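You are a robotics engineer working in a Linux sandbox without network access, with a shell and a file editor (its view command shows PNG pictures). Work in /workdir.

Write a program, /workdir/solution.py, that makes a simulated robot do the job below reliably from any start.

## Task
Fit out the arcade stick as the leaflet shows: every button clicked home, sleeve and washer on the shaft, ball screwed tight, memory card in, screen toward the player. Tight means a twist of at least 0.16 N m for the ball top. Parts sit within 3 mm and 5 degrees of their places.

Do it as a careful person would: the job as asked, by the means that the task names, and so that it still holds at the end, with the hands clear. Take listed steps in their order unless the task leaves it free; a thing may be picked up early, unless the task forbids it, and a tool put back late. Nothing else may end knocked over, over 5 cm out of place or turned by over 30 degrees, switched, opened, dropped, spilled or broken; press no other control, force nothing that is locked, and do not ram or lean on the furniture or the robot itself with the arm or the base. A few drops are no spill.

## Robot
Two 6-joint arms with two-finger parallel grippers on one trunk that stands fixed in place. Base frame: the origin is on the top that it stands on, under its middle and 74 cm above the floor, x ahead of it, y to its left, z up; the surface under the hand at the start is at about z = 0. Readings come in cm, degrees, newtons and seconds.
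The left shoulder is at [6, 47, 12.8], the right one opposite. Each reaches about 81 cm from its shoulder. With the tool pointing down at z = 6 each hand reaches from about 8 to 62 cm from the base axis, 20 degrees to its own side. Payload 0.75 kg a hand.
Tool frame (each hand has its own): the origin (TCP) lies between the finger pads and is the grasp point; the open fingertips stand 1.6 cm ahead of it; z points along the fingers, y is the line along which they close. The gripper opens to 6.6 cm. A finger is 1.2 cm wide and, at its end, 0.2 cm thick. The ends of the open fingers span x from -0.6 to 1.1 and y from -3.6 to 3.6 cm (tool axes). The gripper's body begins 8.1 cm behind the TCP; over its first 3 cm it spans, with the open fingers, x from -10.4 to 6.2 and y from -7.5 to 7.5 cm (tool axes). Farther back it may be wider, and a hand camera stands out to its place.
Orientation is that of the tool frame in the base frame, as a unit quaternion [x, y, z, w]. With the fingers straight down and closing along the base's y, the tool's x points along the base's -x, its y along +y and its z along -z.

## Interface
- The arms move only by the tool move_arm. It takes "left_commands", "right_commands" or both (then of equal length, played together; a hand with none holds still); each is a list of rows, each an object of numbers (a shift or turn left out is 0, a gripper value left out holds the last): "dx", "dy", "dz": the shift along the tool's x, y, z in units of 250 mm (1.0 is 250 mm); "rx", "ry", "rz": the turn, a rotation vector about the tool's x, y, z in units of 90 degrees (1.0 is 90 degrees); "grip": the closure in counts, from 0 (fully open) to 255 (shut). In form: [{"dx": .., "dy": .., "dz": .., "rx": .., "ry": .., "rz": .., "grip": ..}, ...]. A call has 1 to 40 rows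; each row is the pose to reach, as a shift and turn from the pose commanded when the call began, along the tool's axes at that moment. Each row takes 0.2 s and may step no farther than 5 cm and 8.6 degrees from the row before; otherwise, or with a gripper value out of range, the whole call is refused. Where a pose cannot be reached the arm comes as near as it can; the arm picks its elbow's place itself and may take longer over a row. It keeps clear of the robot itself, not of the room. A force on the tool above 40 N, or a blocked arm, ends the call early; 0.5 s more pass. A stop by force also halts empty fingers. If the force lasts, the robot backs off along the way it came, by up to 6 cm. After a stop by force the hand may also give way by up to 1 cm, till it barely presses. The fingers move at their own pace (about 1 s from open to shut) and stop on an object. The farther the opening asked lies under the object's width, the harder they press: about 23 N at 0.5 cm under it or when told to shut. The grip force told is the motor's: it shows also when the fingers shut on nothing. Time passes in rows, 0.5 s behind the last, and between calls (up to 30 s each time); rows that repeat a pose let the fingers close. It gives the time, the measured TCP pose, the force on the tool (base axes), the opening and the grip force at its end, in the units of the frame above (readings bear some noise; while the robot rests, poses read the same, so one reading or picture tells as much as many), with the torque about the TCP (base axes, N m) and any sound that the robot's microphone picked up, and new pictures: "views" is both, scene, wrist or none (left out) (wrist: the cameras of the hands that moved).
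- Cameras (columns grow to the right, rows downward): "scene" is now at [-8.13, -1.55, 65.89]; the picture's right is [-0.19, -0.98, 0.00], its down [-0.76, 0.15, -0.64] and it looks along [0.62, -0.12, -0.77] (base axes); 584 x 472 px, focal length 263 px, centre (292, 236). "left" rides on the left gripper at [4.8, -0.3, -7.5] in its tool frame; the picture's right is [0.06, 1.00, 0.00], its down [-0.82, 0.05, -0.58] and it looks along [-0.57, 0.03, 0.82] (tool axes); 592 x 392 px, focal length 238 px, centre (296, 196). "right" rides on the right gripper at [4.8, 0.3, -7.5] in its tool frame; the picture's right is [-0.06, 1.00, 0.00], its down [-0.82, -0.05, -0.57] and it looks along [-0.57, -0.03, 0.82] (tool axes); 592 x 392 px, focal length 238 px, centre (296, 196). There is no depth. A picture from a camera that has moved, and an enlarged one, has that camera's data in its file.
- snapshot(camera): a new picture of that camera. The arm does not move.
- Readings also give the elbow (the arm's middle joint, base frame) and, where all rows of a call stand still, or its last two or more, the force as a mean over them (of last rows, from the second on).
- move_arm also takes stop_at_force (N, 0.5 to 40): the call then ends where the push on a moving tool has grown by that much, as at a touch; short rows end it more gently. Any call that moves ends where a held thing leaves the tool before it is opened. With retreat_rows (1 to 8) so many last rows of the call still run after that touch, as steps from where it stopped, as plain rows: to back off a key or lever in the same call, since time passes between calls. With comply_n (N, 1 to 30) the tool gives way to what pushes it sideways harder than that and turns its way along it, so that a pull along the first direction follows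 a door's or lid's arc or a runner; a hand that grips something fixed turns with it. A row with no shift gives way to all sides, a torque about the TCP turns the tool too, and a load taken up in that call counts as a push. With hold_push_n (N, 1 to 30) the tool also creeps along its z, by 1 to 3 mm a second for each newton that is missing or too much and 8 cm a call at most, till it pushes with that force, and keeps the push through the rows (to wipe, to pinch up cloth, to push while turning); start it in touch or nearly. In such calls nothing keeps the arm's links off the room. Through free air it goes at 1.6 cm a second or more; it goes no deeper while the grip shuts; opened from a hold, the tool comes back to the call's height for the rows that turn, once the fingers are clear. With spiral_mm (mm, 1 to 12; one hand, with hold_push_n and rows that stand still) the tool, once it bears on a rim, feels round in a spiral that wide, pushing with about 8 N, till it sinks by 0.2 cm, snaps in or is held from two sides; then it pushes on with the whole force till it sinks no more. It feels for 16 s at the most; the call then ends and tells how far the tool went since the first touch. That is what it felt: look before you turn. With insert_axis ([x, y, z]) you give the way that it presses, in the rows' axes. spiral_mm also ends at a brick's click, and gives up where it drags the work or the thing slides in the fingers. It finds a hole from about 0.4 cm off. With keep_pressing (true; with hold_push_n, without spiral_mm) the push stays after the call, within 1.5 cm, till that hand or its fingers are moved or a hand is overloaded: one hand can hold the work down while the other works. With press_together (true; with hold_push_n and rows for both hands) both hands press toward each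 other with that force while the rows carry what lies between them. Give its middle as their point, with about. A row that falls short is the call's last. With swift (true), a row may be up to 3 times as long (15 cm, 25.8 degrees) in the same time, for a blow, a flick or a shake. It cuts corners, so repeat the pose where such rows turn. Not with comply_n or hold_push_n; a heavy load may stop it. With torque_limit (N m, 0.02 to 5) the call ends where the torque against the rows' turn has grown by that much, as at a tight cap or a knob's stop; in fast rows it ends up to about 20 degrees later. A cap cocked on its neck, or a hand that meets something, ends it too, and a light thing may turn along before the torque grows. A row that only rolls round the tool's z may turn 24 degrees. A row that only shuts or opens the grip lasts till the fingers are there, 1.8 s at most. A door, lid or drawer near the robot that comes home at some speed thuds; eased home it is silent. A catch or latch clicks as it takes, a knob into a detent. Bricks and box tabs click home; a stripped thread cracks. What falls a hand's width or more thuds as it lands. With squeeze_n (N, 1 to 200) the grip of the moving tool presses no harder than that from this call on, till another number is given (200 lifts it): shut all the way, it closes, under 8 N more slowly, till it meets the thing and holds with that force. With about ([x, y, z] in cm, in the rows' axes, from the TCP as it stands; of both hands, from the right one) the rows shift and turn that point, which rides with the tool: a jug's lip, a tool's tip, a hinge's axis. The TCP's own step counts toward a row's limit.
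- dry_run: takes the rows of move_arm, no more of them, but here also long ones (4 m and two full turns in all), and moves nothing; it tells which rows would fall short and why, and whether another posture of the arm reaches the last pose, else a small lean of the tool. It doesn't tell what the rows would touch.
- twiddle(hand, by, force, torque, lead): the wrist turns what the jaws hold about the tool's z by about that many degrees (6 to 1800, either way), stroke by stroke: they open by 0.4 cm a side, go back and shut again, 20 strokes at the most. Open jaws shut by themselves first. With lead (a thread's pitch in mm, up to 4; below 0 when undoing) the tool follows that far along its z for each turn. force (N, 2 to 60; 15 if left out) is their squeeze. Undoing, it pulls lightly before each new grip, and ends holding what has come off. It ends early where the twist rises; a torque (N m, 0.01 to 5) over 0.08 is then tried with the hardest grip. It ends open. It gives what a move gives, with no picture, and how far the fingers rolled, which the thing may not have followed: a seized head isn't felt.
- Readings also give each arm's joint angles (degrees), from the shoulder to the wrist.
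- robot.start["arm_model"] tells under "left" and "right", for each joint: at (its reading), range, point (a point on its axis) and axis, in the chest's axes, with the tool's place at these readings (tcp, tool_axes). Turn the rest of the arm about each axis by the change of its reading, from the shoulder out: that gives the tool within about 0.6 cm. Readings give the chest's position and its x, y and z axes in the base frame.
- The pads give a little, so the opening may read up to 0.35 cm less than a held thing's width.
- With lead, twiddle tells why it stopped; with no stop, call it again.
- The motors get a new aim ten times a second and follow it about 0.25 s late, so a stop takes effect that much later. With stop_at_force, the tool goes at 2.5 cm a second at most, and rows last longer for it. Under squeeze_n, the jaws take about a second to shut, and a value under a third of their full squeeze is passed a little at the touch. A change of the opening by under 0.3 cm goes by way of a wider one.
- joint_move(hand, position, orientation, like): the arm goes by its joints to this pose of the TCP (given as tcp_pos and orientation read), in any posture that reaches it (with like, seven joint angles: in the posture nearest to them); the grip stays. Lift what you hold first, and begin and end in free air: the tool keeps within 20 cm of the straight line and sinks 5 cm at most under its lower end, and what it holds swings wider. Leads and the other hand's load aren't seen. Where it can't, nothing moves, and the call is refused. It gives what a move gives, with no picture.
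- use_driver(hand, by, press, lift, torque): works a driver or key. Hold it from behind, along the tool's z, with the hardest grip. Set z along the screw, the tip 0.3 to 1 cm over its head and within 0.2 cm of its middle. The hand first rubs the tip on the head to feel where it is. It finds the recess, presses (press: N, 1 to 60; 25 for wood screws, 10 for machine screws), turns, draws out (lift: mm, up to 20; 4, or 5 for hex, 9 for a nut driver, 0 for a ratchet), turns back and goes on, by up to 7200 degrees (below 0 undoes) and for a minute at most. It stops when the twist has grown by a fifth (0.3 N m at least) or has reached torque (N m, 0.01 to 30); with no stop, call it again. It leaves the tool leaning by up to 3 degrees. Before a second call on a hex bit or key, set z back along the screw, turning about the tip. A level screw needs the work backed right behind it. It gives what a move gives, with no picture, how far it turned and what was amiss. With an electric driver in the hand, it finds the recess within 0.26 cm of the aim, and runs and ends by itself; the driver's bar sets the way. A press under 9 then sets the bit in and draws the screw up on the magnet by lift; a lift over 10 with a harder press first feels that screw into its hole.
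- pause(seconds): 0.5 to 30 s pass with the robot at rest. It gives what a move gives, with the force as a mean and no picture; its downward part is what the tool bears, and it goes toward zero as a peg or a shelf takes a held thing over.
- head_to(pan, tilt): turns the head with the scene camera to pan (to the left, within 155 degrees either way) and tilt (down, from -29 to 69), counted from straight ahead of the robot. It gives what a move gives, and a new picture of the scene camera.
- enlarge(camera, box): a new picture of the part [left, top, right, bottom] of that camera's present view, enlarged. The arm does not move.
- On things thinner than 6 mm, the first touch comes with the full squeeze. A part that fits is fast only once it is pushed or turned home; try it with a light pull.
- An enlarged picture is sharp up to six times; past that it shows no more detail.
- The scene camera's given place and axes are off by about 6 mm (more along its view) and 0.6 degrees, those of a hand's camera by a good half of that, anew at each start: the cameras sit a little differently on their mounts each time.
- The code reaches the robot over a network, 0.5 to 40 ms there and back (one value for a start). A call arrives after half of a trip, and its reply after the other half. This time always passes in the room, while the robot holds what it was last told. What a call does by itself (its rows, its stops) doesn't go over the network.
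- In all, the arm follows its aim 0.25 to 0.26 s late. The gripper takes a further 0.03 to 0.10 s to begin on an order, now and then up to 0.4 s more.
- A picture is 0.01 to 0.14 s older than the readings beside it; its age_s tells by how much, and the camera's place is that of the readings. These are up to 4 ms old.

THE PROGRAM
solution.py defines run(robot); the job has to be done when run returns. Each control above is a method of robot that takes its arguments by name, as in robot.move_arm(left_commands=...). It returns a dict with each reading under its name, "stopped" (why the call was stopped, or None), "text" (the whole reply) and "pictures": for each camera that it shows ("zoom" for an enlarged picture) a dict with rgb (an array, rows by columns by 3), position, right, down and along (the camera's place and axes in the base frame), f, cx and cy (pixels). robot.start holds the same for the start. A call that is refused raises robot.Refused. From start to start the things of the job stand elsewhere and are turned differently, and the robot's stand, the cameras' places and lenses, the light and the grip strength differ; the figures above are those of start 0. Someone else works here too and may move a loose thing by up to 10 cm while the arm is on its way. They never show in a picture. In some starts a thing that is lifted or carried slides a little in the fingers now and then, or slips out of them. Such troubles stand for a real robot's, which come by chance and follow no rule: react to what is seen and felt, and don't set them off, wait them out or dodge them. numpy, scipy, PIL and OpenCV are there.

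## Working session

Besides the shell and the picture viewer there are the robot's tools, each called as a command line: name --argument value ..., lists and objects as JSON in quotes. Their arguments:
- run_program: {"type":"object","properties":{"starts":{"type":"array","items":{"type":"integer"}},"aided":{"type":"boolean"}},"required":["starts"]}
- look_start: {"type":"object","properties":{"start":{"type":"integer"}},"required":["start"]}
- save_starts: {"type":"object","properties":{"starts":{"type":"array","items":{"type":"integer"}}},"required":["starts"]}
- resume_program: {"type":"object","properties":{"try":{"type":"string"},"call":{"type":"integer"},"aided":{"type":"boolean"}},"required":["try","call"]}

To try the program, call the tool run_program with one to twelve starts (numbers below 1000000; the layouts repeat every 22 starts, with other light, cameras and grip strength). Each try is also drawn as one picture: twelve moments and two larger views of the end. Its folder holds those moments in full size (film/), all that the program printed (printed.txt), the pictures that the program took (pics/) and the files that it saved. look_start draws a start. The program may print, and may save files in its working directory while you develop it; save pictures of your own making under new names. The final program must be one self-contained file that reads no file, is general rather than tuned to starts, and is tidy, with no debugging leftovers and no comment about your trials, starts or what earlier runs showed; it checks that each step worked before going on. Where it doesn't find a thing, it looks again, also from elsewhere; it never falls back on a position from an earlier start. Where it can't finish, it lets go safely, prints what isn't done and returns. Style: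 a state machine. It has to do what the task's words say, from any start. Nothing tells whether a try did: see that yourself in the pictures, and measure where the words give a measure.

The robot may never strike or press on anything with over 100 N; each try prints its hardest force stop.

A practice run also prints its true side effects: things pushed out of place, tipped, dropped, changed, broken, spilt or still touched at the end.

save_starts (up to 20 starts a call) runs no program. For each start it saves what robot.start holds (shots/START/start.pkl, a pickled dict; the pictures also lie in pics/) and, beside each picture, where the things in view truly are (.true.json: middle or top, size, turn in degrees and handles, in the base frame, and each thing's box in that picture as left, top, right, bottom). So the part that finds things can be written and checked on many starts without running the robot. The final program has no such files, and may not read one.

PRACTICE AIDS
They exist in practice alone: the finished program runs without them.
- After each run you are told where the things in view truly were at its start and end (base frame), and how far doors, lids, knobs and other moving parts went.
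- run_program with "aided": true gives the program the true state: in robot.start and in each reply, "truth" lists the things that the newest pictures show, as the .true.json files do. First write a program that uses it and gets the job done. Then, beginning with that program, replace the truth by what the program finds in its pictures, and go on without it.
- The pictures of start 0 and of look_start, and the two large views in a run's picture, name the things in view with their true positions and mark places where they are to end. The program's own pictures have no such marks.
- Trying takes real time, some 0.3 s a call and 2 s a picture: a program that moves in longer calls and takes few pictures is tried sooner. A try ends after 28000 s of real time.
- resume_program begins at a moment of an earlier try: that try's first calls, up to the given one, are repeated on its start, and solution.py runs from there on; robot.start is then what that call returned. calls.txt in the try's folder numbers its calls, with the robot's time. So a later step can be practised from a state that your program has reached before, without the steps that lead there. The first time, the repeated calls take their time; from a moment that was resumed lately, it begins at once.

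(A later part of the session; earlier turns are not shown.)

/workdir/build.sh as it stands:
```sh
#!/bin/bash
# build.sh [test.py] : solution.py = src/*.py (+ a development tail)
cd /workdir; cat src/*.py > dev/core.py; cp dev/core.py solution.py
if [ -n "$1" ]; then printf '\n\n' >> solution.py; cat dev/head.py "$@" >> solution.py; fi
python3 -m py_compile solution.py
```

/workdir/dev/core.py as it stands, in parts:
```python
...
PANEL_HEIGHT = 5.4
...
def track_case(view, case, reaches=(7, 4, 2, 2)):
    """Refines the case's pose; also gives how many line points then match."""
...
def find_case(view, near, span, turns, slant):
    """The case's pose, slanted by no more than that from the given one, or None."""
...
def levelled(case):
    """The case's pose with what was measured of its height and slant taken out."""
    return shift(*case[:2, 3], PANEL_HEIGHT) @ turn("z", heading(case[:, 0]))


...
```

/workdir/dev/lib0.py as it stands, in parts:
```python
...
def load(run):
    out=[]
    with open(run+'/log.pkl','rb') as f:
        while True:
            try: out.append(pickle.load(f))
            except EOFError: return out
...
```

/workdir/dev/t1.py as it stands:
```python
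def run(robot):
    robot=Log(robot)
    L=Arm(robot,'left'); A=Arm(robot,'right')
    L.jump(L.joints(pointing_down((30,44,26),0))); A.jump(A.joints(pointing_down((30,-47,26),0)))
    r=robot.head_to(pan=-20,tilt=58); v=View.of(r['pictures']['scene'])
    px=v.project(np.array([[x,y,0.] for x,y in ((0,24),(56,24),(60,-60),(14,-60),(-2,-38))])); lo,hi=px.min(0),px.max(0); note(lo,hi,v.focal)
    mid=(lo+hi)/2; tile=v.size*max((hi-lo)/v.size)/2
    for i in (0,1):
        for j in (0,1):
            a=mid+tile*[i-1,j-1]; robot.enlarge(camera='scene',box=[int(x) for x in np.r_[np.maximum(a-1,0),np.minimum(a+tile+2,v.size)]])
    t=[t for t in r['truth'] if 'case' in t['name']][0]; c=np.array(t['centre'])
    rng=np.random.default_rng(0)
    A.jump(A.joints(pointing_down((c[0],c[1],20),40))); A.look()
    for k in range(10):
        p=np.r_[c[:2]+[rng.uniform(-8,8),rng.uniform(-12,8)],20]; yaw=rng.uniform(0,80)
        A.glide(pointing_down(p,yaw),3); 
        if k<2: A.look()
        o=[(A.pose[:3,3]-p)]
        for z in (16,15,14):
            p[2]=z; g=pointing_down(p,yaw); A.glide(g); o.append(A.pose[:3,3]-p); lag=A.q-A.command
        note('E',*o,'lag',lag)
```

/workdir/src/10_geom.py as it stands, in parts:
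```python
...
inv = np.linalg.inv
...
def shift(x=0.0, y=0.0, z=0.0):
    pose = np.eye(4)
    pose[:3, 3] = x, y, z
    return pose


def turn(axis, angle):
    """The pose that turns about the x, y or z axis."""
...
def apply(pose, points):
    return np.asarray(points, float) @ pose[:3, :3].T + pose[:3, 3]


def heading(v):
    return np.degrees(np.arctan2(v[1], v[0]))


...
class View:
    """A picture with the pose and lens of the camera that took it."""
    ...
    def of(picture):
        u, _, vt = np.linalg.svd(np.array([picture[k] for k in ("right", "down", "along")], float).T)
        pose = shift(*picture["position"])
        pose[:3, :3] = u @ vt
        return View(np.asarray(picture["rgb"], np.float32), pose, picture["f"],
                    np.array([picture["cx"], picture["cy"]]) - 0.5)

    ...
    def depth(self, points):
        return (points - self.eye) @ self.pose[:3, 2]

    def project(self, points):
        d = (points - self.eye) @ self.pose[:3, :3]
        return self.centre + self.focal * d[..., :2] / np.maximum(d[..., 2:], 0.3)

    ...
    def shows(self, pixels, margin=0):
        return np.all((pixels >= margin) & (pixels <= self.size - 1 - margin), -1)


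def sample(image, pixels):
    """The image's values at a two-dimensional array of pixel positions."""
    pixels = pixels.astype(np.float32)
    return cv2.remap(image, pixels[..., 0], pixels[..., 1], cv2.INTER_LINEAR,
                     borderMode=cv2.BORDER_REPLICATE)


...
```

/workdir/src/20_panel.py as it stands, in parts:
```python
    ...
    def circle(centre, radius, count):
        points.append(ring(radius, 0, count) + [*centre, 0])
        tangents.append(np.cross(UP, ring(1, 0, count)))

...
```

run_program --starts '[0,1,2,3,4,5,6,7,8,9,10]' --aided true

```text
start 0: the program ran to its end; ended at 66 s after 51 calls; force stops 0; side effects: none; picture: runs/007_start0/film.png
truly, at the start (base frame, cm): arcade stick case middle [26.4, -18.9, 4.5], turned 179.0 degrees; shaft sleeve middle [36.0, 13.1, 1.3], turned -81.0 degrees; dust washer middle [25.0, -3.0, 1.9], turned -89.0 degrees; memory card middle [33.3, 17.3, 3.3], turned 4.0 degrees; large red button middle [43.9, -41.3, 1.5], turned -6.0 degrees; large yellow button middle [48.3, -21.7, 1.5], turned 59.0 degrees; large green button middle [36.5, -37.3, 1.5], turned -29.0 degrees; large blue button middle [41.8, -3.7, 1.5], turned 20.0 degrees; large white button middle [47.4, -31.8, 1.5], turned -69.0 degrees; large purple button middle [16.5, -38.0, 1.5], turned -53.0 degrees; small orange button middle [37.5, 1.7, 1.5], turned 71.0 degrees; small pink button middle [47.1, -8.2, 1.5], turned -80.0 degrees; ball top middle [47.7, -1.9, 1.6], turned 18.0 degrees; red scrap tray middle [41.3, 34.0, 1.3], turned -90.0 degrees; new fan middle [28.3, 35.5, 2.8], turned -90.0 degrees; fan holder middle [28.3, 35.5, 0.9], turned -90.0 degrees
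truly, at the end (base frame, cm): arcade stick case middle [26.4, -18.9, 4.5], turned 179.0 degrees; shaft sleeve middle [36.0, 13.1, 1.3], turned -81.0 degrees; dust washer middle [25.0, -3.0, 1.9], turned -89.0 degrees; memory card middle [33.3, 17.3, 3.3], turned 4.0 degrees; large red button middle [43.9, -41.3, 1.5], turned -6.0 degrees; large yellow button middle [48.3, -21.7, 1.5], turned 59.0 degrees; large green button middle [36.5, -37.3, 1.5], turned -29.0 degrees; large blue button middle [41.8, -3.7, 1.5], turned 20.0 degrees; large white button middle [47.4, -31.8, 1.5], turned -69.0 degrees; large purple button middle [16.5, -38.0, 1.5], turned -53.0 degrees; small orange button middle [37.5, 1.7, 1.5], turned 71.0 degrees; small pink button middle [47.1, -8.2, 1.5], turned -80.0 degrees; ball top middle [47.7, -1.9, 1.6], turned 18.0 degrees; peg holder middle [25.0, -3.0, 1.2], turned -89.0 degrees; new fan middle [28.3, 35.5, 2.8], turned -90.0 degrees; fan holder middle [28.3, 35.5, 0.9], turned -90.0 degrees

start 1: the program ran to its end; ended at 69 s after 51 calls; force stops 0; side effects: none; picture: runs/007_start1/film.png
truly, at the start (base frame, cm): arcade stick case middle [29.2, -13.5, 4.5], turned -89.0 degrees; shaft sleeve middle [22.8, 15.9, 1.3], turned -179.0 degrees; dust washer middle [25.4, 4.8, 1.9], turned -90.0 degrees; memory card middle [43.6, -5.8, 3.3], turned 135.0 degrees; large red button middle [44.8, -15.6, 1.5], turned -73.0 degrees; large yellow button middle [15.3, -30.3, 1.5], turned 115.0 degrees; large green button middle [35.8, -46.3, 1.5], turned 92.0 degrees; large blue button middle [16.2, -2.1, 1.5], turned -87.0 degrees; large white button middle [42.2, -27.9, 1.5], turned -176.0 degrees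; large purple button middle [16.3, -16.6, 1.5], turned 75.0 degrees; small orange button middle [39.5, -34.1, 1.5], turned 125.0 degrees; small pink button middle [2.0, -33.5, 1.5], turned 80.0 degrees; ball top middle [42.8, 0.7, 1.6], turned -175.0 degrees; peg holder middle [25.4, 4.8, 1.2], turned -90.0 degrees; leaflet middle [59.2, -14.0, 13.3], turned -90.0 degrees; new fan middle [23.3, 35.5, 2.8], turned -90.0 degrees
truly, at the end (base frame, cm): arcade stick case middle [28.0, -16.9, 4.5], turned -89.0 degrees; shaft sleeve middle [22.8, 15.9, 1.3], turned -179.0 degrees; dust washer middle [25.4, 4.8, 1.9], turned -90.0 degrees; memory card middle [43.6, -5.8, 3.3], turned 135.0 degrees; large red button middle [44.8, -15.6, 1.5], turned -73.0 degrees; large yellow button middle [15.3, -30.3, 1.5], turned 115.0 degrees; large green button middle [35.8, -46.3, 1.5], turned 92.0 degrees; large blue button middle [16.2, -2.1, 1.5], turned -87.0 degrees; large white button middle [42.2, -27.9, 1.5], turned -176.0 degrees; large purple button middle [16.3, -16.6, 1.5], turned 75.0 degrees; small orange button middle [39.5, -34.1, 1.5], turned 125.0 degrees; small pink button middle [2.0, -33.5, 1.5], turned 80.0 degrees; ball top middle [42.8, 0.7, 1.6], turned -175.0 degrees; leaflet middle [59.2, -14.0, 13.3], turned -90.0 degrees; peg holder middle [25.4, 4.8, 1.2], turned -90.0 degrees; new fan middle [23.3, 35.5, 2.8], turned -90.0 degrees

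start 2: the program ran to its end; ended at 66 s after 51 calls; force stops 0; side effects: none; picture: runs/007_start2/film.png
truly, at the start (base frame, cm): arcade stick case middle [35.5, -19.1, 4.5], turned -94.0 degrees; shaft sleeve middle [33.1, 12.3, 1.3], turned -136.0 degrees; dust washer middle [33.2, 0.6, 1.9], turned -84.0 degrees; memory card middle [46.1, 1.8, 3.3], turned -125.0 degrees; large red button middle [20.1, -49.0, 1.5], turned 37.0 degrees; large yellow button middle [55.7, -43.7, 1.5], turned 157.0 degrees; large green button middle [48.8, -22.4, 1.5], turned 3.0 degrees; large blue button middle [12.7, -18.2, 1.5], turned 138.0 degrees; large white button middle [31.8, -55.5, 1.5], turned -152.0 degrees; large purple button middle [38.9, -41.8, 1.5], turned 137.0 degrees; small orange button middle [37.6, -51.1, 1.5], turned 172.0 degrees; small pink button middle [21.9, -37.4, 1.5], turned 24.0 degrees; ball top middle [20.5, -1.2, 1.6], turned -109.0 degrees; leaflet middle [64.2, 48.0, 13.3], turned -90.0 degrees; new fan middle [28.3, 30.5, 2.8], turned -90.0 degrees; red scrap tray middle [41.3, 29.0, 1.3], turned -90.0 degrees
truly, at the end (base frame, cm): arcade stick case middle [35.5, -19.1, 4.5], turned -94.0 degrees; shaft sleeve middle [33.1, 12.3, 1.3], turned -136.0 degrees; dust washer middle [33.2, 0.6, 1.9], turned -84.0 degrees; memory card middle [46.1, 1.8, 3.3], turned -125.0 degrees; large red button middle [20.1, -49.0, 1.5], turned 37.0 degrees; large yellow button middle [55.7, -43.7, 1.5], turned 157.0 degrees; large green button middle [48.8, -22.4, 1.5], turned 3.0 degrees; large blue button middle [12.7, -18.2, 1.5], turned 138.0 degrees; large white button middle [31.8, -55.5, 1.5], turned -152.0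 degrees; large purple button middle [38.9, -41.8, 1.5], turned 137.0 degrees; small orange button middle [37.6, -51.1, 1.5], turned 172.0 degrees; small pink button middle [21.9, -37.4, 1.5], turned 24.0 degrees; ball top middle [20.5, -1.2, 1.6], turned -109.0 degrees; leaflet middle [62.8, -16.7, 13.3], turned -92.0 degrees; peg holder middle [33.2, 0.6, 1.2], turned -84.0 degrees; new fan middle [28.3, 30.5, 2.8], turned -90.0 degrees

start 3: the program ran to its end; ended at 69 s after 51 calls; force stops 0; side effects: none; picture: runs/007_start3/film.png
truly, at the start (base frame, cm): arcade stick case middle [27.4, -16.9, 4.5], turned -93.0 degrees; shaft sleeve middle [31.9, 3.3, 1.3], turned -131.0 degrees; dust washer middle [15.2, 7.1, 1.9], turned -93.0 degrees; memory card middle [43.2, 16.2, 3.3], turned -34.0 degrees; large red button middle [50.7, -38.3, 1.5], turned 165.0 degrees; large yellow button middle [42.5, -22.8, 1.5], turned 5.0 degrees; large green button middle [20.3, -42.3, 1.5], turned 80.0 degrees; large blue button middle [26.5, -35.3, 1.5], turned 112.0 degrees; large white button middle [43.2, -47.9, 1.5], turned 18.0 degrees; large purple button middle [34.4, -40.8, 1.5], turned 163.0 degrees; small orange button middle [11.2, -17.5, 1.5], turned 4.0 degrees; small pink button middle [40.9, -33.1, 1.5], turned -64.0 degrees; ball top middle [42.2, 4.4, 1.6], turned 15.0 degrees; peg holder middle [15.2, 7.1, 1.2], turned -93.0 degrees; leaflet middle [57.5, -11.2, 13.3], turned -87.0 degrees; red scrap tray middle [36.3, 34.0, 1.3], turned -90.0 degrees
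truly, at the end (base frame, cm): arcade stick case middle [27.4, -16.9, 4.5], turned -93.0 degrees; shaft sleeve middle [31.9, 3.3, 1.3], turned -131.0 degrees; dust washer middle [15.2, 7.1, 1.9], turned -93.0 degrees; memory card middle [43.2, 16.2, 3.3], turned -34.0 degrees; large red button middle [50.7, -38.3, 1.5], turned 165.0 degrees; large yellow button middle [42.5, -22.8, 1.5], turned 5.0 degrees; large green button middle [20.3, -42.3, 1.5], turned 80.0 degrees; large blue button middle [26.5, -35.3, 1.5], turned 112.0 degrees; large white button middle [43.2, -47.9, 1.5], turned 18.0 degrees; large purple button middle [34.4, -40.8, 1.5], turned 163.0 degrees; small orange button middle [11.2, -17.5, 1.5], turned 4.0 degrees; small pink button middle [40.9, -33.1, 1.5], turned -64.0 degrees; ball top middle [42.2, 4.4, 1.6], turned 15.0 degrees; leaflet middle [57.5, -11.2, 13.3], turned -87.0 degrees; new fan middle [23.3, 35.5, 2.8], turned -90.0 degrees; fan holder middle [23.3, 35.5, 0.9], turned -90.0 degrees

start 4: the program ran to its end; ended at 67 s after 51 calls; force stops 0; side effects: none; picture: runs/007_start4/film.png
truly, at the start (base frame, cm): arcade stick case middle [31.2, -12.3, 4.5], turned -87.0 degrees; shaft sleeve middle [49.4, -2.7, 1.3], turned 60.0 degrees; dust washer middle [30.4, 11.0, 1.9], turned -84.0 degrees; memory card middle [48.9, -16.0, 3.3], turned 4.0 degrees; large red button middle [25.3, -30.2, 1.5], turned 169.0 degrees; large yellow button middle [13.5, -32.1, 1.5], turned -110.0 degrees; large green button middle [37.4, -48.4, 1.5], turned -56.0 degrees; large blue button middle [15.2, -14.3, 1.5], turned -97.0 degrees; large white button middle [48.4, -44.9, 1.5], turned 138.0 degrees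; large purple button middle [45.0, -23.0, 1.5], turned 116.0 degrees; small orange button middle [32.3, -42.2, 1.5], turned 53.0 degrees; small pink button middle [42.8, -31.8, 1.5], turned 72.0 degrees; ball top middle [51.5, 12.8, 1.6], turned -164.0 degrees; red scrap tray middle [41.3, 34.0, 1.3], turned -90.0 degrees; new fan middle [28.3, 35.5, 2.8], turned -90.0 degrees; fan holder middle [28.3, 35.5, 0.9], turned -90.0 degrees
truly, at the end (base frame, cm): arcade stick case middle [31.2, -12.3, 4.5], turned -87.0 degrees; shaft sleeve middle [49.4, -2.7, 1.3], turned 60.0 degrees; dust washer middle [30.4, 11.0, 1.9], turned -84.0 degrees; memory card middle [48.9, -16.0, 3.3], turned 4.0 degrees; large red button middle [25.3, -30.2, 1.5], turned 169.0 degrees; large yellow button middle [13.5, -32.1, 1.5], turned -110.0 degrees; large green button middle [37.4, -48.4, 1.5], turned -56.0 degrees; large blue button middle [15.2, -14.3, 1.5], turned -97.0 degrees; large white button middle [48.4, -44.9, 1.5], turned 138.0 degrees; large purple button middle [45.0, -23.0, 1.5], turned 116.0 degrees; small orange button middle [32.3, -42.2, 1.5], turned 53.0 degrees; small pink button middle [42.8, -31.8, 1.5], turned 72.0 degrees; ball top middle [51.5, 12.8, 1.6], turned -164.0 degrees; new fan middle [28.3, 35.5, 2.8], turned -90.0 degrees; peg holder middle [30.4, 11.0, 1.2], turned -84.0 degrees; leaflet middle [64.8, -12.9, 13.3], turned -91.0 degrees

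start 5: the program ran to its end; ended at 67 s after 51 calls; force stops 0; side effects: none; picture: runs/007_start5/film.png
truly, at the start (base frame, cm): arcade stick case middle [27.8, -13.4, 4.5], turned -89.0 degrees; shaft sleeve middle [8.6, -18.0, 1.3], turned -26.0 degrees; dust washer middle [23.5, 10.6, 1.9], turned -94.0 degrees; memory card middle [38.1, 9.7, 3.3], turned -110.0 degrees; large red button middle [13.1, -30.5, 1.5], turned 118.0 degrees; large yellow button middle [29.9, -32.2, 1.5], turned -99.0 degrees; large green button middle [25.8, -46.8, 1.5], turned -52.0 degrees; large blue button middle [53.7, -43.9, 1.5], turned -171.0 degrees; large white button middle [40.0, -36.1, 1.5], turned 150.0 degrees; large purple button middle [13.5, -11.0, 1.5], turned 54.0 degrees; small orange button middle [25.0, -38.8, 1.5], turned 1.0 degrees; small pink button middle [40.8, -17.1, 1.5], turned -130.0 degrees; ball top middle [11.2, 2.7, 1.6], turned -14.0 degrees; leaflet middle [59.2, 53.0, 13.3], turned -90.0 degrees; red scrap tray middle [36.3, 34.0, 1.3], turned -90.0 degrees; new fan middle [23.3, 35.5, 2.8], turned -90.0 degrees
truly, at the end (base frame, cm): arcade stick case middle [27.8, -13.4, 4.5], turned -89.0 degrees; shaft sleeve middle [8.6, -18.0, 1.3], turned -26.0 degrees; dust washer middle [23.5, 10.6, 1.9], turned -94.0 degrees; memory card middle [38.1, 9.7, 3.3], turned -110.0 degrees; large red button middle [13.1, -30.5, 1.5], turned 118.0 degrees; large yellow button middle [29.9, -32.2, 1.5], turned -99.0 degrees; large green button middle [25.8, -46.8, 1.5], turned -52.0 degrees; large blue button middle [53.7, -43.9, 1.5], turned -171.0 degrees; large white button middle [40.0, -36.1, 1.5], turned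 150.0 degrees; large purple button middle [13.5, -11.0, 1.5], turned 54.0 degrees; small orange button middle [25.0, -38.8, 1.5], turned 1.0 degrees; small pink button middle [40.8, -17.1, 1.5], turned -130.0 degrees; ball top middle [11.2, 2.7, 1.6], turned -14.0 degrees; leaflet middle [57.4, -10.2, 13.3], turned -87.0 degrees; new fan middle [23.3, 35.5, 2.8], turned -90.0 degrees; fan holder middle [23.3, 35.5, 0.9], turned -90.0 degrees

start 6: the program ran to its end; ended at 67 s after 51 calls; force stops 0; side effects: none; picture: runs/007_start6/film.png
truly, at the start (base frame, cm): arcade stick case middle [31.9, -17.3, 4.5], turned -89.0 degrees; shaft sleeve middle [19.3, -18.5, 1.3], turned -38.0 degrees; dust washer middle [39.8, 1.6, 1.9], turned -86.0 degrees; memory card middle [44.9, -24.5, 3.3], turned 83.0 degrees; large red button middle [40.6, -39.2, 1.5], turned 123.0 degrees; large yellow button middle [46.3, -36.2, 1.5], turned -175.0 degrees; large green button middle [13.7, -25.6, 1.5], turned -136.0 degrees; large blue button middle [18.5, -48.3, 1.5], turned -72.0 degrees; large white button middle [42.9, -50.6, 1.5], turned 9.0 degrees; large purple button middle [52.1, -42.4, 1.5], turned 37.0 degrees; small orange button middle [22.9, -35.3, 1.5], turned -94.0 degrees; small pink button middle [34.3, -44.2, 1.5], turned -144.0 degrees; ball top middle [27.4, 10.1, 1.6], turned -127.0 degrees; leaflet middle [64.2, 48.0, 13.3], turned -90.0 degrees; new fan middle [28.3, 30.5, 2.8], turned -90.0 degrees; red scrap tray middle [41.3, 29.0, 1.3], turned -90.0 degrees
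truly, at the end (base frame, cm): arcade stick case middle [31.9, -17.3, 4.5], turned -89.0 degrees; shaft sleeve middle [19.3, -18.5, 1.3], turned -38.0 degrees; dust washer middle [39.8, 1.6, 1.9], turned -86.0 degrees; memory card middle [44.9, -24.5, 3.3], turned 83.0 degrees; large red button middle [40.6, -39.2, 1.5], turned 123.0 degrees; large yellow button middle [46.3, -36.2, 1.5], turned -175.0 degrees; large green button middle [13.7, -25.6, 1.5], turned -136.0 degrees; large blue button middle [18.5, -48.3, 1.5], turned -72.0 degrees; large white button middle [42.9, -50.6, 1.5], turned 9.0 degrees; large purple button middle [52.1, -42.4, 1.5], turned 37.0 degrees; small orange button middle [22.9, -35.3, 1.5], turned -94.0 degrees; small pink button middle [34.3, -44.2, 1.5], turned -144.0 degrees; ball top middle [27.4, 10.1, 1.6], turned -127.0 degrees; peg holder middle [39.8, 1.6, 1.2], turned -86.0 degrees; leaflet middle [62.4, -16.6, 13.3], turned -90.0 degrees; new fan middle [28.3, 30.5, 2.8], turned -90.0 degrees

start 7: the program ran to its end; ended at 67 s after 51 calls; force stops 0; side effects: none; picture: runs/007_start7/film.png
truly, at the start (base frame, cm): arcade stick case middle [27.9, -13.1, 4.5], turned -91.0 degrees; shaft sleeve middle [37.6, 7.8, 1.3], turned 62.0 degrees; dust washer middle [22.1, 10.2, 1.9], turned -95.0 degrees; memory card middle [5.6, -8.4, 3.3], turned -109.0 degrees; large red button middle [18.3, -37.8, 1.5], turned 8.0 degrees; large yellow button middle [30.6, -31.8, 1.5], turned 65.0 degrees; large green button middle [44.0, -32.6, 1.5], turned -86.0 degrees; large blue button middle [42.3, -26.1, 1.5], turned -7.0 degrees; large white button middle [44.2, -18.2, 1.5], turned 87.0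 degrees; large purple button middle [38.4, -34.6, 1.5], turned -1.0 degrees; small orange button middle [44.3, -13.1, 1.5], turned 111.0 degrees; small pink button middle [27.7, -43.5, 1.5], turned 45.0 degrees; ball top middle [36.9, 13.8, 1.6], turned 13.0 degrees; peg holder middle [22.1, 10.2, 1.2], turned -95.0 degrees; leaflet middle [58.7, -11.0, 13.3], turned -92.0 degrees; new fan middle [23.3, 35.5, 2.8], turned -90.0 degrees
truly, at the end (base frame, cm): arcade stick case middle [27.9, -13.1, 4.5], turned -91.0 degrees; shaft sleeve middle [37.6, 7.8, 1.3], turned 62.0 degrees; dust washer middle [22.1, 10.2, 1.9], turned -95.0 degrees; memory card middle [5.6, -8.4, 3.3], turned -109.0 degrees; large red button middle [18.3, -37.8, 1.5], turned 8.0 degrees; large yellow button middle [30.6, -31.8, 1.5], turned 65.0 degrees; large green button middle [44.0, -32.6, 1.5], turned -86.0 degrees; large blue button middle [42.3, -26.1, 1.5], turned -7.0 degrees; large white button middle [44.2, -18.2, 1.5], turned 87.0 degrees; large purple button middle [38.4, -34.6, 1.5], turned -1.0 degrees; small orange button middle [44.3, -13.1, 1.5], turned 111.0 degrees; small pink button middle [27.7, -43.5, 1.5], turned 45.0 degrees; ball top middle [36.9, 13.8, 1.6], turned 13.0 degrees; leaflet middle [58.7, -11.0, 13.3], turned -92.0 degrees; new fan middle [23.3, 35.5, 2.8], turned -90.0 degrees; fan holder middle [23.3, 35.5, 0.9], turned -90.0 degrees

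start 8: the program ran to its end; ended at 67 s after 51 calls; force stops 0; side effects: none; picture: runs/007_start8/film.png
truly, at the start (base frame, cm): arcade stick case middle [32.6, -14.6, 4.5], turned -83.0 degrees; shaft sleeve middle [47.3, 0.7, 1.3], turned 3.0 degrees; dust washer middle [34.1, 9.0, 1.9], turned -98.0 degrees; memory card middle [41.0, 21.3, 3.3], turned -116.0 degrees; large red button middle [31.9, -49.2, 1.5], turned 55.0 degrees; large yellow button middle [35.8, -36.4, 1.5], turned 127.0 degrees; large green button middle [47.9, -16.7, 1.5], turned 122.0 degrees; large blue button middle [15.6, -29.5, 1.5], turned -109.0 degrees; large white button middle [47.2, -48.1, 1.5], turned 105.0 degrees; large purple button middle [17.4, -17.3, 1.5], turned -133.0 degrees; small orange button middle [28.5, -41.8, 1.5], turned 179.0 degrees; small pink button middle [47.8, -33.0, 1.5], turned 152.0 degrees; ball top middle [49.4, -9.2, 1.6], turned -90.0 degrees; peg holder middle [34.1, 9.0, 1.2], turned -98.0 degrees; leaflet middle [62.8, -15.4, 13.3], turned -89.0 degrees; red scrap tray middle [41.3, 34.0, 1.3], turned -90.0 degrees
truly, at the end (base frame, cm): arcade stick case middle [29.6, -9.9, 4.5], turned -84.0 degrees; shaft sleeve middle [47.3, 0.7, 1.3], turned 3.0 degrees; dust washer middle [34.1, 9.0, 1.9], turned -98.0 degrees; memory card middle [41.0, 21.3, 3.3], turned -116.0 degrees; large red button middle [31.9, -49.2, 1.5], turned 55.0 degrees; large yellow button middle [35.8, -36.4, 1.5], turned 127.0 degrees; large green button middle [47.9, -16.7, 1.5], turned 122.0 degrees; large blue button middle [15.6, -29.5, 1.5], turned -109.0 degrees; large white button middle [47.2, -48.1, 1.5], turned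 105.0 degrees; large purple button middle [17.4, -17.3, 1.5], turned -133.0 degrees; small orange button middle [28.5, -41.8, 1.5], turned 179.0 degrees; small pink button middle [47.8, -33.0, 1.5], turned 152.0 degrees; ball top middle [49.4, -9.2, 1.6], turned -90.0 degrees; leaflet middle [62.8, -15.4, 13.3], turned -89.0 degrees; new fan middle [28.3, 35.5, 2.8], turned -90.0 degrees; peg holder middle [34.1, 9.0, 1.2], turned -98.0 degrees

start 9: the program ran to its end; ended at 68 s after 51 calls; force stops 0; side effects: none; picture: runs/007_start9/film.png
truly, at the start (base frame, cm): arcade stick case middle [29.1, -15.8, 4.5], turned -93.0 degrees; shaft sleeve middle [9.1, 7.5, 0.7], turned 73.0 degrees; dust washer middle [18.9, 5.4, 1.9], turned -85.0 degrees; memory card middle [17.2, 14.2, 3.3], turned 179.0 degrees; large red button middle [13.7, -10.7, 1.5], turned 45.0 degrees; large yellow button middle [41.4, -34.8, 1.5], turned -36.0 degrees; large green button middle [13.8, -35.9, 1.5], turned -69.0 degrees; large blue button middle [45.2, -24.5, 1.5], turned -9.0 degrees; large white button middle [10.5, -23.8, 1.5], turned -60.0 degrees; large purple button middle [43.6, -14.4, 1.5], turned -148.0 degrees; small orange button middle [27.6, -46.8, 1.5], turned 7.0 degrees; small pink button middle [39.1, 4.7, 1.5], turned 2.0 degrees; ball top middle [25.3, 0.1, 1.7], turned -17.0 degrees; peg holder middle [18.9, 5.4, 1.2], turned -85.0 degrees; leaflet middle [59.8, -16.0, 13.3], turned -89.0 degrees; new fan middle [23.3, 35.5, 2.8], turned -90.0 degrees
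truly, at the end (base frame, cm): arcade stick case middle [29.1, -15.8, 4.5], turned -93.0 degrees; shaft sleeve middle [9.1, 7.5, 0.7], turned 73.0 degrees; dust washer middle [18.9, 5.4, 1.9], turned -85.0 degrees; memory card middle [17.2, 14.2, 3.3], turned 179.0 degrees; large red button middle [13.7, -10.7, 1.5], turned 45.0 degrees; large yellow button middle [41.4, -34.8, 1.5], turned -36.0 degrees; large green button middle [13.8, -35.9, 1.5], turned -69.0 degrees; large blue button middle [45.2, -24.5, 1.5], turned -9.0 degrees; large white button middle [10.5, -23.8, 1.5], turned -60.0 degrees; large purple button middle [43.6, -14.4, 1.5], turned -148.0 degrees; small orange button middle [27.6, -46.8, 1.5], turned 7.0 degrees; small pink button middle [39.1, 4.7, 1.5], turned 2.0 degrees; ball top middle [25.3, 0.1, 1.7], turned -17.0 degrees; leaflet middle [59.8, -16.0, 13.3], turned -89.0 degrees; new fan middle [23.3, 35.5, 2.8], turned -90.0 degrees; fan holder middle [23.3, 35.5, 0.9], turned -90.0 degrees

start 10: the program ran to its end; ended at 68 s after 51 calls; force stops 0; side effects: none; picture: runs/007_start10/film.png
truly, at the start (base frame, cm): arcade stick case middle [23.6, -13.4, 4.5], turned -102.0 degrees; shaft sleeve middle [46.5, 3.3, 1.3], turned -149.0 degrees; dust washer middle [25.1, 10.5, 1.9], turned -105.0 degrees; memory card middle [42.5, 4.3, 3.3], turned -82.0 degrees; large red button middle [27.0, -37.9, 1.5], turned 146.0 degrees; large yellow button middle [42.7, -33.8, 1.5], turned 24.0 degrees; large green button middle [17.0, -34.7, 1.5], turned 65.0 degrees; large blue button middle [41.6, -41.1, 1.5], turned 78.0 degrees; large white button middle [51.4, -33.2, 1.5], turned 156.0 degrees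; large purple button middle [24.5, -46.4, 1.5], turned -12.0 degrees; small orange button middle [35.8, -34.8, 1.5], turned -118.0 degrees; small pink button middle [40.8, -24.6, 1.5], turned 166.0 degrees; ball top middle [42.3, -6.8, 1.6], turned -48.0 degrees; leaflet middle [59.1, 53.0, 13.3], turned -90.0 degrees; red scrap tray middle [36.3, 34.0, 1.3], turned -90.0 degrees; processor fan middle [35.0, -63.5, 0.8], turned -90.0 degrees
truly, at the end (base frame, cm): arcade stick case middle [23.6, -13.4, 4.5], turned -102.0 degrees; shaft sleeve middle [46.5, 3.3, 1.3], turned -149.0 degrees; dust washer middle [25.1, 10.5, 1.9], turned -105.0 degrees; memory card middle [42.5, 4.3, 3.3], turned -82.0 degrees; large red button middle [27.0, -37.9, 1.5], turned 146.0 degrees; large yellow button middle [42.7, -33.8, 1.5], turned 24.0 degrees; large green button middle [17.0, -34.7, 1.5], turned 65.0 degrees; large blue button middle [41.6, -41.1, 1.5], turned 78.0 degrees; large white button middle [51.4, -33.2, 1.5], turned 156.0 degrees; large purple button middle [24.5, -46.4, 1.5], turned -12.0 degrees; small orange button middle [35.8, -34.8, 1.5], turned -118.0 degrees; small pink button middle [40.8, -24.6, 1.5], turned 166.0 degrees; ball top middle [42.3, -6.8, 1.6], turned -48.0 degrees; new fan middle [23.3, 35.5, 2.8], turned -90.0 degrees; peg holder middle [25.1, 10.5, 1.2], turned -105.0 degrees; fan holder middle [23.3, 35.5, 0.9], turned -90.0 degrees
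```

```bash
cd /workdir; cat runs/007_start{0,4}/notes.txt; cat runs/007_*/notes.txt | grep E | tr -d '[]Elag' | python3 -c "
import sys,numpy as np
np.set_printoptions(suppress=True,precision=2,linewidth=200)
a=np.loadtxt(sys.stdin)[:,1:]; print(a.mean(0)); print(a.std(0)); print(a.reshape(11,10,-1).mean(1)[:,-6:])"
```

```text
3 [141.21 136.39] [448.6  401.52] 262.9
14 E [ 0.1   0.03 -0.31] [-0.1  -0.09 -0.22] [-0.09 -0.06 -0.11] [-0.04 -0.02 -0.19] lag [ 0.24  0.04  0.03 -0.12  0.04  0.42]
19 E [-0.02  0.07 -0.01] [-0.09 -0.01 -0.15] [-0.05 -0.1  -0.14] [-0.01 -0.13 -0.3 ] lag [ 0.12  0.17  0.08 -0.05  0.22  0.21]
23 E [ 0.08  0.05 -0.06] [ 0.01 -0.06 -0.23] [-0.04 -0.11 -0.27] [ 0.   -0.02 -0.28] lag [-0.15  0.28 -0.14 -0.11  0.22 -0.02]
27 E [ 0.04  0.03 -0.17] [ 0.03 -0.1  -0.35] [-0.   -0.08 -0.15] [ 0.01 -0.06 -0.25] lag [ 0.01  0.15 -0.08 -0.24  0.21 -0.13]
31 E [-0.01 -0.03 -0.28] [ 0.01 -0.12 -0.19] [-0.06 -0.07 -0.14] [-0.11 -0.05 -0.13] lag [-0.22  0.05 -0.1   0.01  0.46 -0.39]
35 E [-0.03 -0.02 -0.18] [-0.13 -0.06 -0.19] [-0.09 -0.12 -0.28] [-0.12 -0.15 -0.31] lag [ 0.06 -0.17  0.51  0.27 -0.22  0.3 ]
39 E [-0.06 -0.05 -0.34] [ 0.   -0.08 -0.17] [-0.02 -0.08 -0.13] [-0.02 -0.09 -0.09] lag [-0.13 -0.14  0.03 -0.19  0.16  0.3 ]
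43 E [0.03 0.06 0.06] [-0.08 -0.04 -0.16] [-0.01 -0.11 -0.15] [-0.01 -0.13 -0.2 ] lag [-0.42 -0.03  0.13  0.32  0.13 -0.66]
47 E [0.17 0.07 0.11] [-0.01 -0.06 -0.14] [-0.07 -0.05 -0.16] [-0.07 -0.01 -0.09] lag [-0.08 -0.   -0.13  0.06  0.31 -0.09]
51 E [ 0.12  0.02 -0.23] [-0.02 -0.05 -0.24] [ 0.01 -0.06 -0.12] [-0.02 -0.05 -0.07] lag [-0.21  0.54 -0.53  0.07  0.86  0.13]
3 [141.56 137.01] [448.76 401.91] 262.8
14 E [ 0.1   0.01 -0.42] [ 0.05 -0.06 -0.23] [ 0.02 -0.1  -0.18] [-0.04 -0.12 -0.32] lag [-0.31  0.11  0.15  0.19  0.1  -0.14]
19 E [ 0.11  0.05 -0.12] [-0.14 -0.03 -0.3 ] [-0.02 -0.08 -0.35] [ 0.01 -0.06 -0.28] lag [ 0.23  0.13  0.01 -0.19  0.12  0.33]
23 E [ 0.11  0.04 -0.16] [-0.02 -0.05 -0.09] [-0.07 -0.14 -0.39] [-0.04 -0.09 -0.45] lag [ 0.08  0.19  0.22 -0.22  0.01  0.1 ]
27 E [ 0.13  0.14 -0.32] [ 0.09 -0.06 -0.63] [ 0.05  0.01 -0.61] [-0.06 -0.11 -0.61] lag [-0.23  2.36  0.41  0.08 -0.04 -0.2 ]
31 E [ 0.01 -0.08 -0.36] [ 0.06 -0.09 -0.33] [ 0.    0.01 -0.06] [-0.05 -0.02 -0.14] lag [ 0.15  0.03 -0.09 -0.19  0.26  0.28]
35 E [ 0.05  0.11 -0.19] [-0.15  0.03 -0.26] [ 0.03 -0.08 -0.18] [ 0.03 -0.11 -0.37] lag [-0.26  0.03  0.32  0.15 -0.15 -0.21]
39 E [-0.02 -0.12 -0.38] [ 0.01 -0.1  -0.22] [ 0.04 -0.09 -0.17] [ 0.02 -0.06 -0.07] lag [ 0.05 -0.06 -0.11 -0.34  0.24  0.39]
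43 E [-0.06  0.13 -0.09] [-0.03 -0.06 -0.36] [-0.03 -0.1  -0.31] [ 0.   -0.06 -0.23] lag [-0.04  0.07  0.02 -0.01  0.12  0.24]
47 E [ 0.2   0.05 -0.12] [-0.06  0.03 -0.23] [-0.02  0.03 -0.17] [0.03 0.07 0.21] lag [ 0.18  0.73 -0.67 -0.05  0.68  0.04]
51 E [ 0.13  0.04 -0.3 ] [ 0.07  0.02 -0.44] [-0.03 -0.14 -0.57] [-0.06 -0.03 -0.2 ] lag [-0.21  2.02  0.08  0.19  0.12  0.01]
[ 0.03  0.02 -0.23 -0.02 -0.04 -0.23 -0.03 -0.05 -0.16 -0.03 -0.05 -0.19 -0.01  0.25 -0.02 -0.04  0.21  0.02]
[0.08 0.07 0.14 0.06 0.05 0.13 0.05 0.06 0.16 0.05 0.06 0.12 0.18 0.57 0.25 0.16 0.21 0.25]
[[-0.08  0.09 -0.02  0.    0.24  0.01]
 [-0.08  0.49  0.02  0.05  0.18 -0.03]
 [ 0.04  0.24 -0.1  -0.08  0.26  0.08]
 [-0.06  0.13  0.11  0.01  0.2  -0.07]
 [-0.04  0.12 -0.15 -0.01  0.28 -0.07]
 [-0.04  0.56  0.03 -0.04  0.15  0.08]
 [-0.01  0.14 -0.09 -0.02  0.28 -0.04]
 [ 0.09  0.25 -0.07 -0.02  0.25  0.05]
 [ 0.04  0.29  0.11 -0.13  0.06  0.21]
 [ 0.08  0.39 -0.05 -0.13  0.25  0.03]
 [-0.01  0.05 -0.03 -0.03  0.21 -0.04]]
```

```bash
cd /workdir; cat > dev/off.py <<'EOF'
"""offline helpers"""
import sys, json, pickle, glob, os, time
sys.path.insert(0,'/workdir/dev')
from core import *
import core
np.set_printoptions(suppress=True,precision=2,linewidth=220)
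def pic(f):
    p=json.load(open(f[:-4]+'.json')); p['rgb']=cv2.imread(f)[:,:,::-1].copy(); return p
def load(run):
    out=[]
    with open(run+'/log.pkl','rb') as f:
        while True:
            try: out.append(pickle.load(f))
            except EOFError: return out
def save(f,rgb): cv2.imwrite(f,np.clip(rgb,0,255).astype(np.uint8)[:,:,::-1])
def tile(ims,cols):
    h=max(i.shape[0] for i in ims);w=max(i.shape[1] for i in ims); M=np.zeros((-(-len(ims)//cols)*h,cols*w,3),np.float32)
    for k,i in enumerate(ims): M[k//cols*h:k//cols*h+i.shape[0],k%cols*w:k%cols*w+i.shape[1]]=i
    return M
def truths(run):
    T={}
    for n,_,_,r in load(run):
        for t in r.get('truth',[]):
            k=t['name'].replace('large ','').replace('small ','').replace(' button','').replace('shaft ','').replace('dust ','').replace('memory card','card').replace(' top','').replace('arcade stick ','')
            if k=='leaflet' and abs(t['centre'][1])>35: continue
            T.setdefault(k,t)
    return T
EOF
cat >> src/10_geom.py <<'EOF'
def stitched(whole, tiles):
    """One large view, made of a picture and enlarged parts of it."""
    zoom = tiles[0].focal / whole.focal
    low = np.min([-tile.centre * tiles[0].focal / tile.focal for tile in tiles], 0)
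    high = np.max([(tile.size - tile.centre) * tiles[0].focal / tile.focal for tile in tiles], 0)
    grid = np.stack(np.meshgrid(*map(np.arange, low, high - 1)), -1) / (zoom * whole.focal)
    rgb = sample(whole.rgb, whole.centre + grid * whole.focal)
    for tile in tiles:
        pixels = tile.centre + grid * tile.focal
        inside = tile.shows(pixels)
        sharp = sample(tile.rgb, pixels)[inside]
        rgb[inside] = sharp * np.median((rgb[inside][::7] + 1) / (sharp[::7] + 1), 0)
    return View(rgb, whole.pose, zoom * whole.focal, -low)


EOF
./build.sh dev/t1.py
cat > /tmp/a.py <<'EOF'
from off import *
S={}
for s in range(11):
    run=f'runs/007_start{s}'; T=truths(run)
    w=View.of(pic(run+'/my/0003_scene.png')); v=stitched(w,[View.of(pic(run+f'/my/000{i}_zoom.png')) for i in (4,5,6,7)])
    t0=time.time(); c=find_case(v,shift(29,-15,PANEL_HEIGHT),18,range(0,360,3),4); t1=time.time()-t0
    _,cnt=track_case(v,c)
    print(s,v.size,round(t1,1),cnt,c[:3,3]-[*T['case']['centre'][:2],5.4],round((heading(c[:,0])-T['case']['yaw']+180)%360-180,1),c[:2,2]*57.3,end=' ')
    g=np.stack(np.meshgrid(np.arange(5,50,1.),np.arange(-50,20,1.),[0.]),-1)[:,:,0]; mat=np.median(sample(v.rgb,v.project(g)).reshape(-1,3),0); print('mat',mat.round())
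    v2=View(v.rgb,levelled(c)@inv(c)@v.pose,v.focal,v.centre); 
    S[s]=(v,c,T)
    if s==5: save('/tmp/m1.png',v.rgb[:750])
pickle.dump(S,open('dev/surveys.pkl','wb'))
EOF
PYTHONPATH=dev python3 /tmp/a.py
```

```text
Traceback (most recent call last):
  File "/tmp/a.py", line 1, in <module>
    from off import *
  File "/workdir/dev/off.py", line 4, in <module>
    from core import *
  File "/workdir/dev/core.py", line 11, in <module>
    import cv2
ModuleNotFoundError: No module named 'cv2'
```

View /tmp/m1.png

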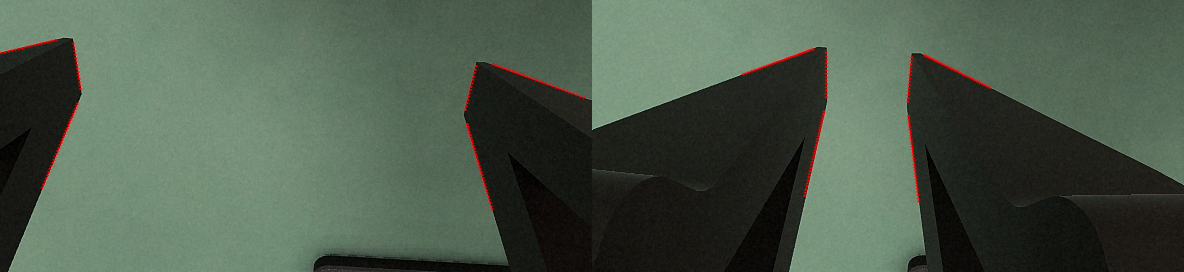

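```bash
cd /workdir; printf '#!/bin/bash\ncd /workdir; cat src/*.py > dev/core.py; PYTHONPATH=/workdir/dev:$PYTHONPATH exec python3 "$@"\n' > py; chmod +x py; rm /tmp/m1.png; ./py /tmp/a.py
```

```text
0 [1161  936] 0.8 536 [0.37 0.71 0.14] 0.6 [-0.04 -0.35] mat [120. 157. 138.]
1 [1160  936] 0.7 496 [0.12 0.9  0.64] 0.6 [-0.09 -0.04] mat [ 93. 125. 114.]
2 [1156  934] 0.7 484 [-0.83 -0.06 -0.21] -0.5 [ 0.34 -0.44] mat [ 87. 119. 111.]
3 [1161  936] 0.6 520 [ 0.11 -0.79 -0.13] -0.2 [0.13 0.67] mat [ 98. 123. 109.]
4 [1157  933] 0.6 501 [ 0.11 -0.33 -0.33] 0.1 [ 0.1  -0.14] mat [ 91. 122. 106.]
5 [1155  933] 0.6 508 [ 0.25  0.42 -0.02] 0.6 [-0.1  -0.14] mat [ 92. 123. 107.]
6 [1149  928] 0.7 496 [-0.75  0.6   0.12] -0.1 [ 0.21 -0.05] mat [ 93. 136. 134.]
7 [1154  932] 0.7 512 [-0.26  0.41  1.01] 0.2 [-0.36 -0.27] mat [ 90. 110.  89.]
8 [1151  929] 0.7 491 [ 0.74 -0.34 -0.01] 0.7 [-0.58  0.17] mat [103. 129. 114.]
9 [1151  929] 0.7 512 [-0.28  0.01  0.6 ] 0.4 [0.01 0.02] mat [126. 164. 145.]
10 [1153  931] 0.6 522 [ 0.53 -0.3  -0.63] -0.7 [-0.66 -0.1 ] mat [ 93. 117.  98.]
```

View /tmp/m1.png

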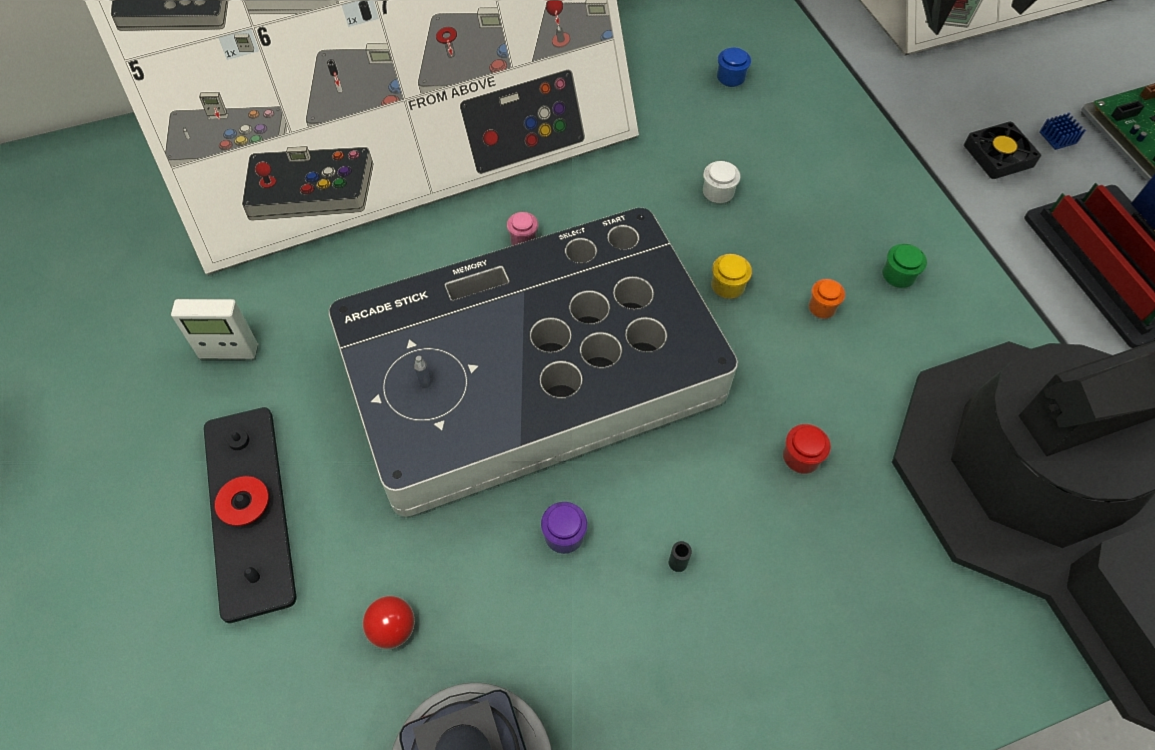

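```bash
cd /workdir; cat > /tmp/a.py <<'EOF'
from off import *
S=pickle.load(open('dev/surveys.pkl','rb'))
names='blue white purple red yellow green orange pink ball washer sleeve card'.split()
rows=[];D={}
for s,(v,c,T) in S.items():
    g=np.stack(np.meshgrid(np.arange(5,50,1.),np.arange(-50,20,1.),[0.]),-1)[:,:,0]; px=sample(v.rgb,v.project(g)).reshape(-1,3); px=px[px[:,1]>1.12*px[:,0]]; mat=np.median(px,0)
    rgb=cv2.GaussianBlur(v.rgb,(0,0),0.8)*(np.array([95,126,112])/mat).astype(np.float32)
    ct=shift(*T['case']['centre'][:2],5.5)@turn('z',T['case']['yaw']); v2=View(rgb,ct@inv(c)@v.pose,v.focal,v.centre)
    hsv=cv2.cvtColor(rgb,cv2.COLOR_RGB2HSV); row=[]
    D.setdefault('mat',[]).append(cv2.cvtColor((px*np.array([95,126,112])/mat).astype(np.float32)[None],cv2.COLOR_RGB2HSV)[0])
    for k in names:
        X=np.array(T[k]['centre']); u=v2.project(X); r={'sleeve':.5,'card':.8,'orange':1.1,'pink':1.1}.get(k,1.35)*v2.focal/v2.depth(X)
        m=np.zeros(rgb.shape[:2],np.uint8); cv2.circle(m,u.round().astype(int),int(r),1,-1); D.setdefault(k,[]).append(hsv[m>0])
        row.append(cv2.getRectSubPix(rgb,(80,80),tuple(map(float,u))))
    for k,P in (('panel',[(x,y,0) for x in range(-12,13) for y in (-7.5,3.3)]),('caseside',[(x,-8.8,z) for x in range(-12,13) for z in (-1,-2,-3)])):
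        D.setdefault(k,[]).append(sample(hsv,v2.project(apply(ct,P))[None])[0])
    rows.append(np.hstack(row))
save('/tmp/m1.png',np.vstack(rows))
for k,d in D.items():
    d=np.vstack(d); h=d[:,0]
    if k in('red','ball','washer'): h=(h+180)%360-180
    print(k,'H',np.percentile(h,[3,15,50,85,97]).round(),'S',np.percentile(d[:,1],[3,15,50,85,97]),'V',np.percentile(d[:,2],[3,15,50,85,97]).round())
EOF
./py /tmp/a.py
```

```text
mat H [148. 151. 153. 155. 188.] S [0.16 0.23 0.24 0.26 0.27] V [ 70. 111. 126. 137. 143.]
blue H [217. 218. 221. 222. 223.] S [0.59 0.7  0.75 0.8  0.87] V [ 73.  90. 147. 181. 190.]
white H [ 32.  38.  52.  99. 229.] S [0.01 0.04 0.06 0.08 0.1 ] V [104. 117. 180. 221. 233.]
purple H [260. 265. 269. 270. 271.] S [0.46 0.55 0.59 0.62 0.72] V [ 61.  76. 126. 155. 165.]
red H [1. 2. 3. 4. 5.] S [0.7  0.76 0.81 0.84 0.92] V [ 78.  92. 154. 194. 206.]
yellow H [44. 45. 47. 49. 50.] S [0.75 0.83 0.88 0.92 0.95] V [ 99. 112. 181. 228. 240.]
green H [129. 131. 132. 134. 135.] S [0.49 0.62 0.67 0.72 0.81] V [ 56.  69. 106. 136. 147.]
orange H [19. 21. 23. 24. 25.] S [0.7  0.81 0.87 0.91 0.96] V [ 98. 111. 173. 220. 244.]
pink H [338. 341. 342. 343. 345.] S [0.34 0.39 0.42 0.46 0.54] V [ 90. 109. 168. 219. 233.]
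ball H [2. 2. 3. 3. 5.] S [0.5  0.77 0.83 0.85 0.87] V [ 90. 130. 169. 192. 213.]
washer H [-66.  -4.   2.   3.   3.] S [0.04 0.23 0.78 0.81 0.83] V [ 28.  47. 185. 199. 208.]
sleeve H [ 37. 105. 153. 166. 302.] S [0.01 0.02 0.17 0.24 0.27] V [ 19.  22.  26.  53. 166.]
card H [ 37.  60.  85. 100. 109.] S [0.01 0.07 0.1  0.33 0.37] V [ 64.  91. 111. 148. 246.]
panel H [214. 217. 220. 225. 230.] S [0.11 0.12 0.14 0.16 0.16] V [55. 58. 65. 86. 90.]
caseside H [ 82.  87.  94. 100. 115.] S [0.07 0.08 0.09 0.1  0.1 ] V [104. 110. 118. 124. 127.]
```

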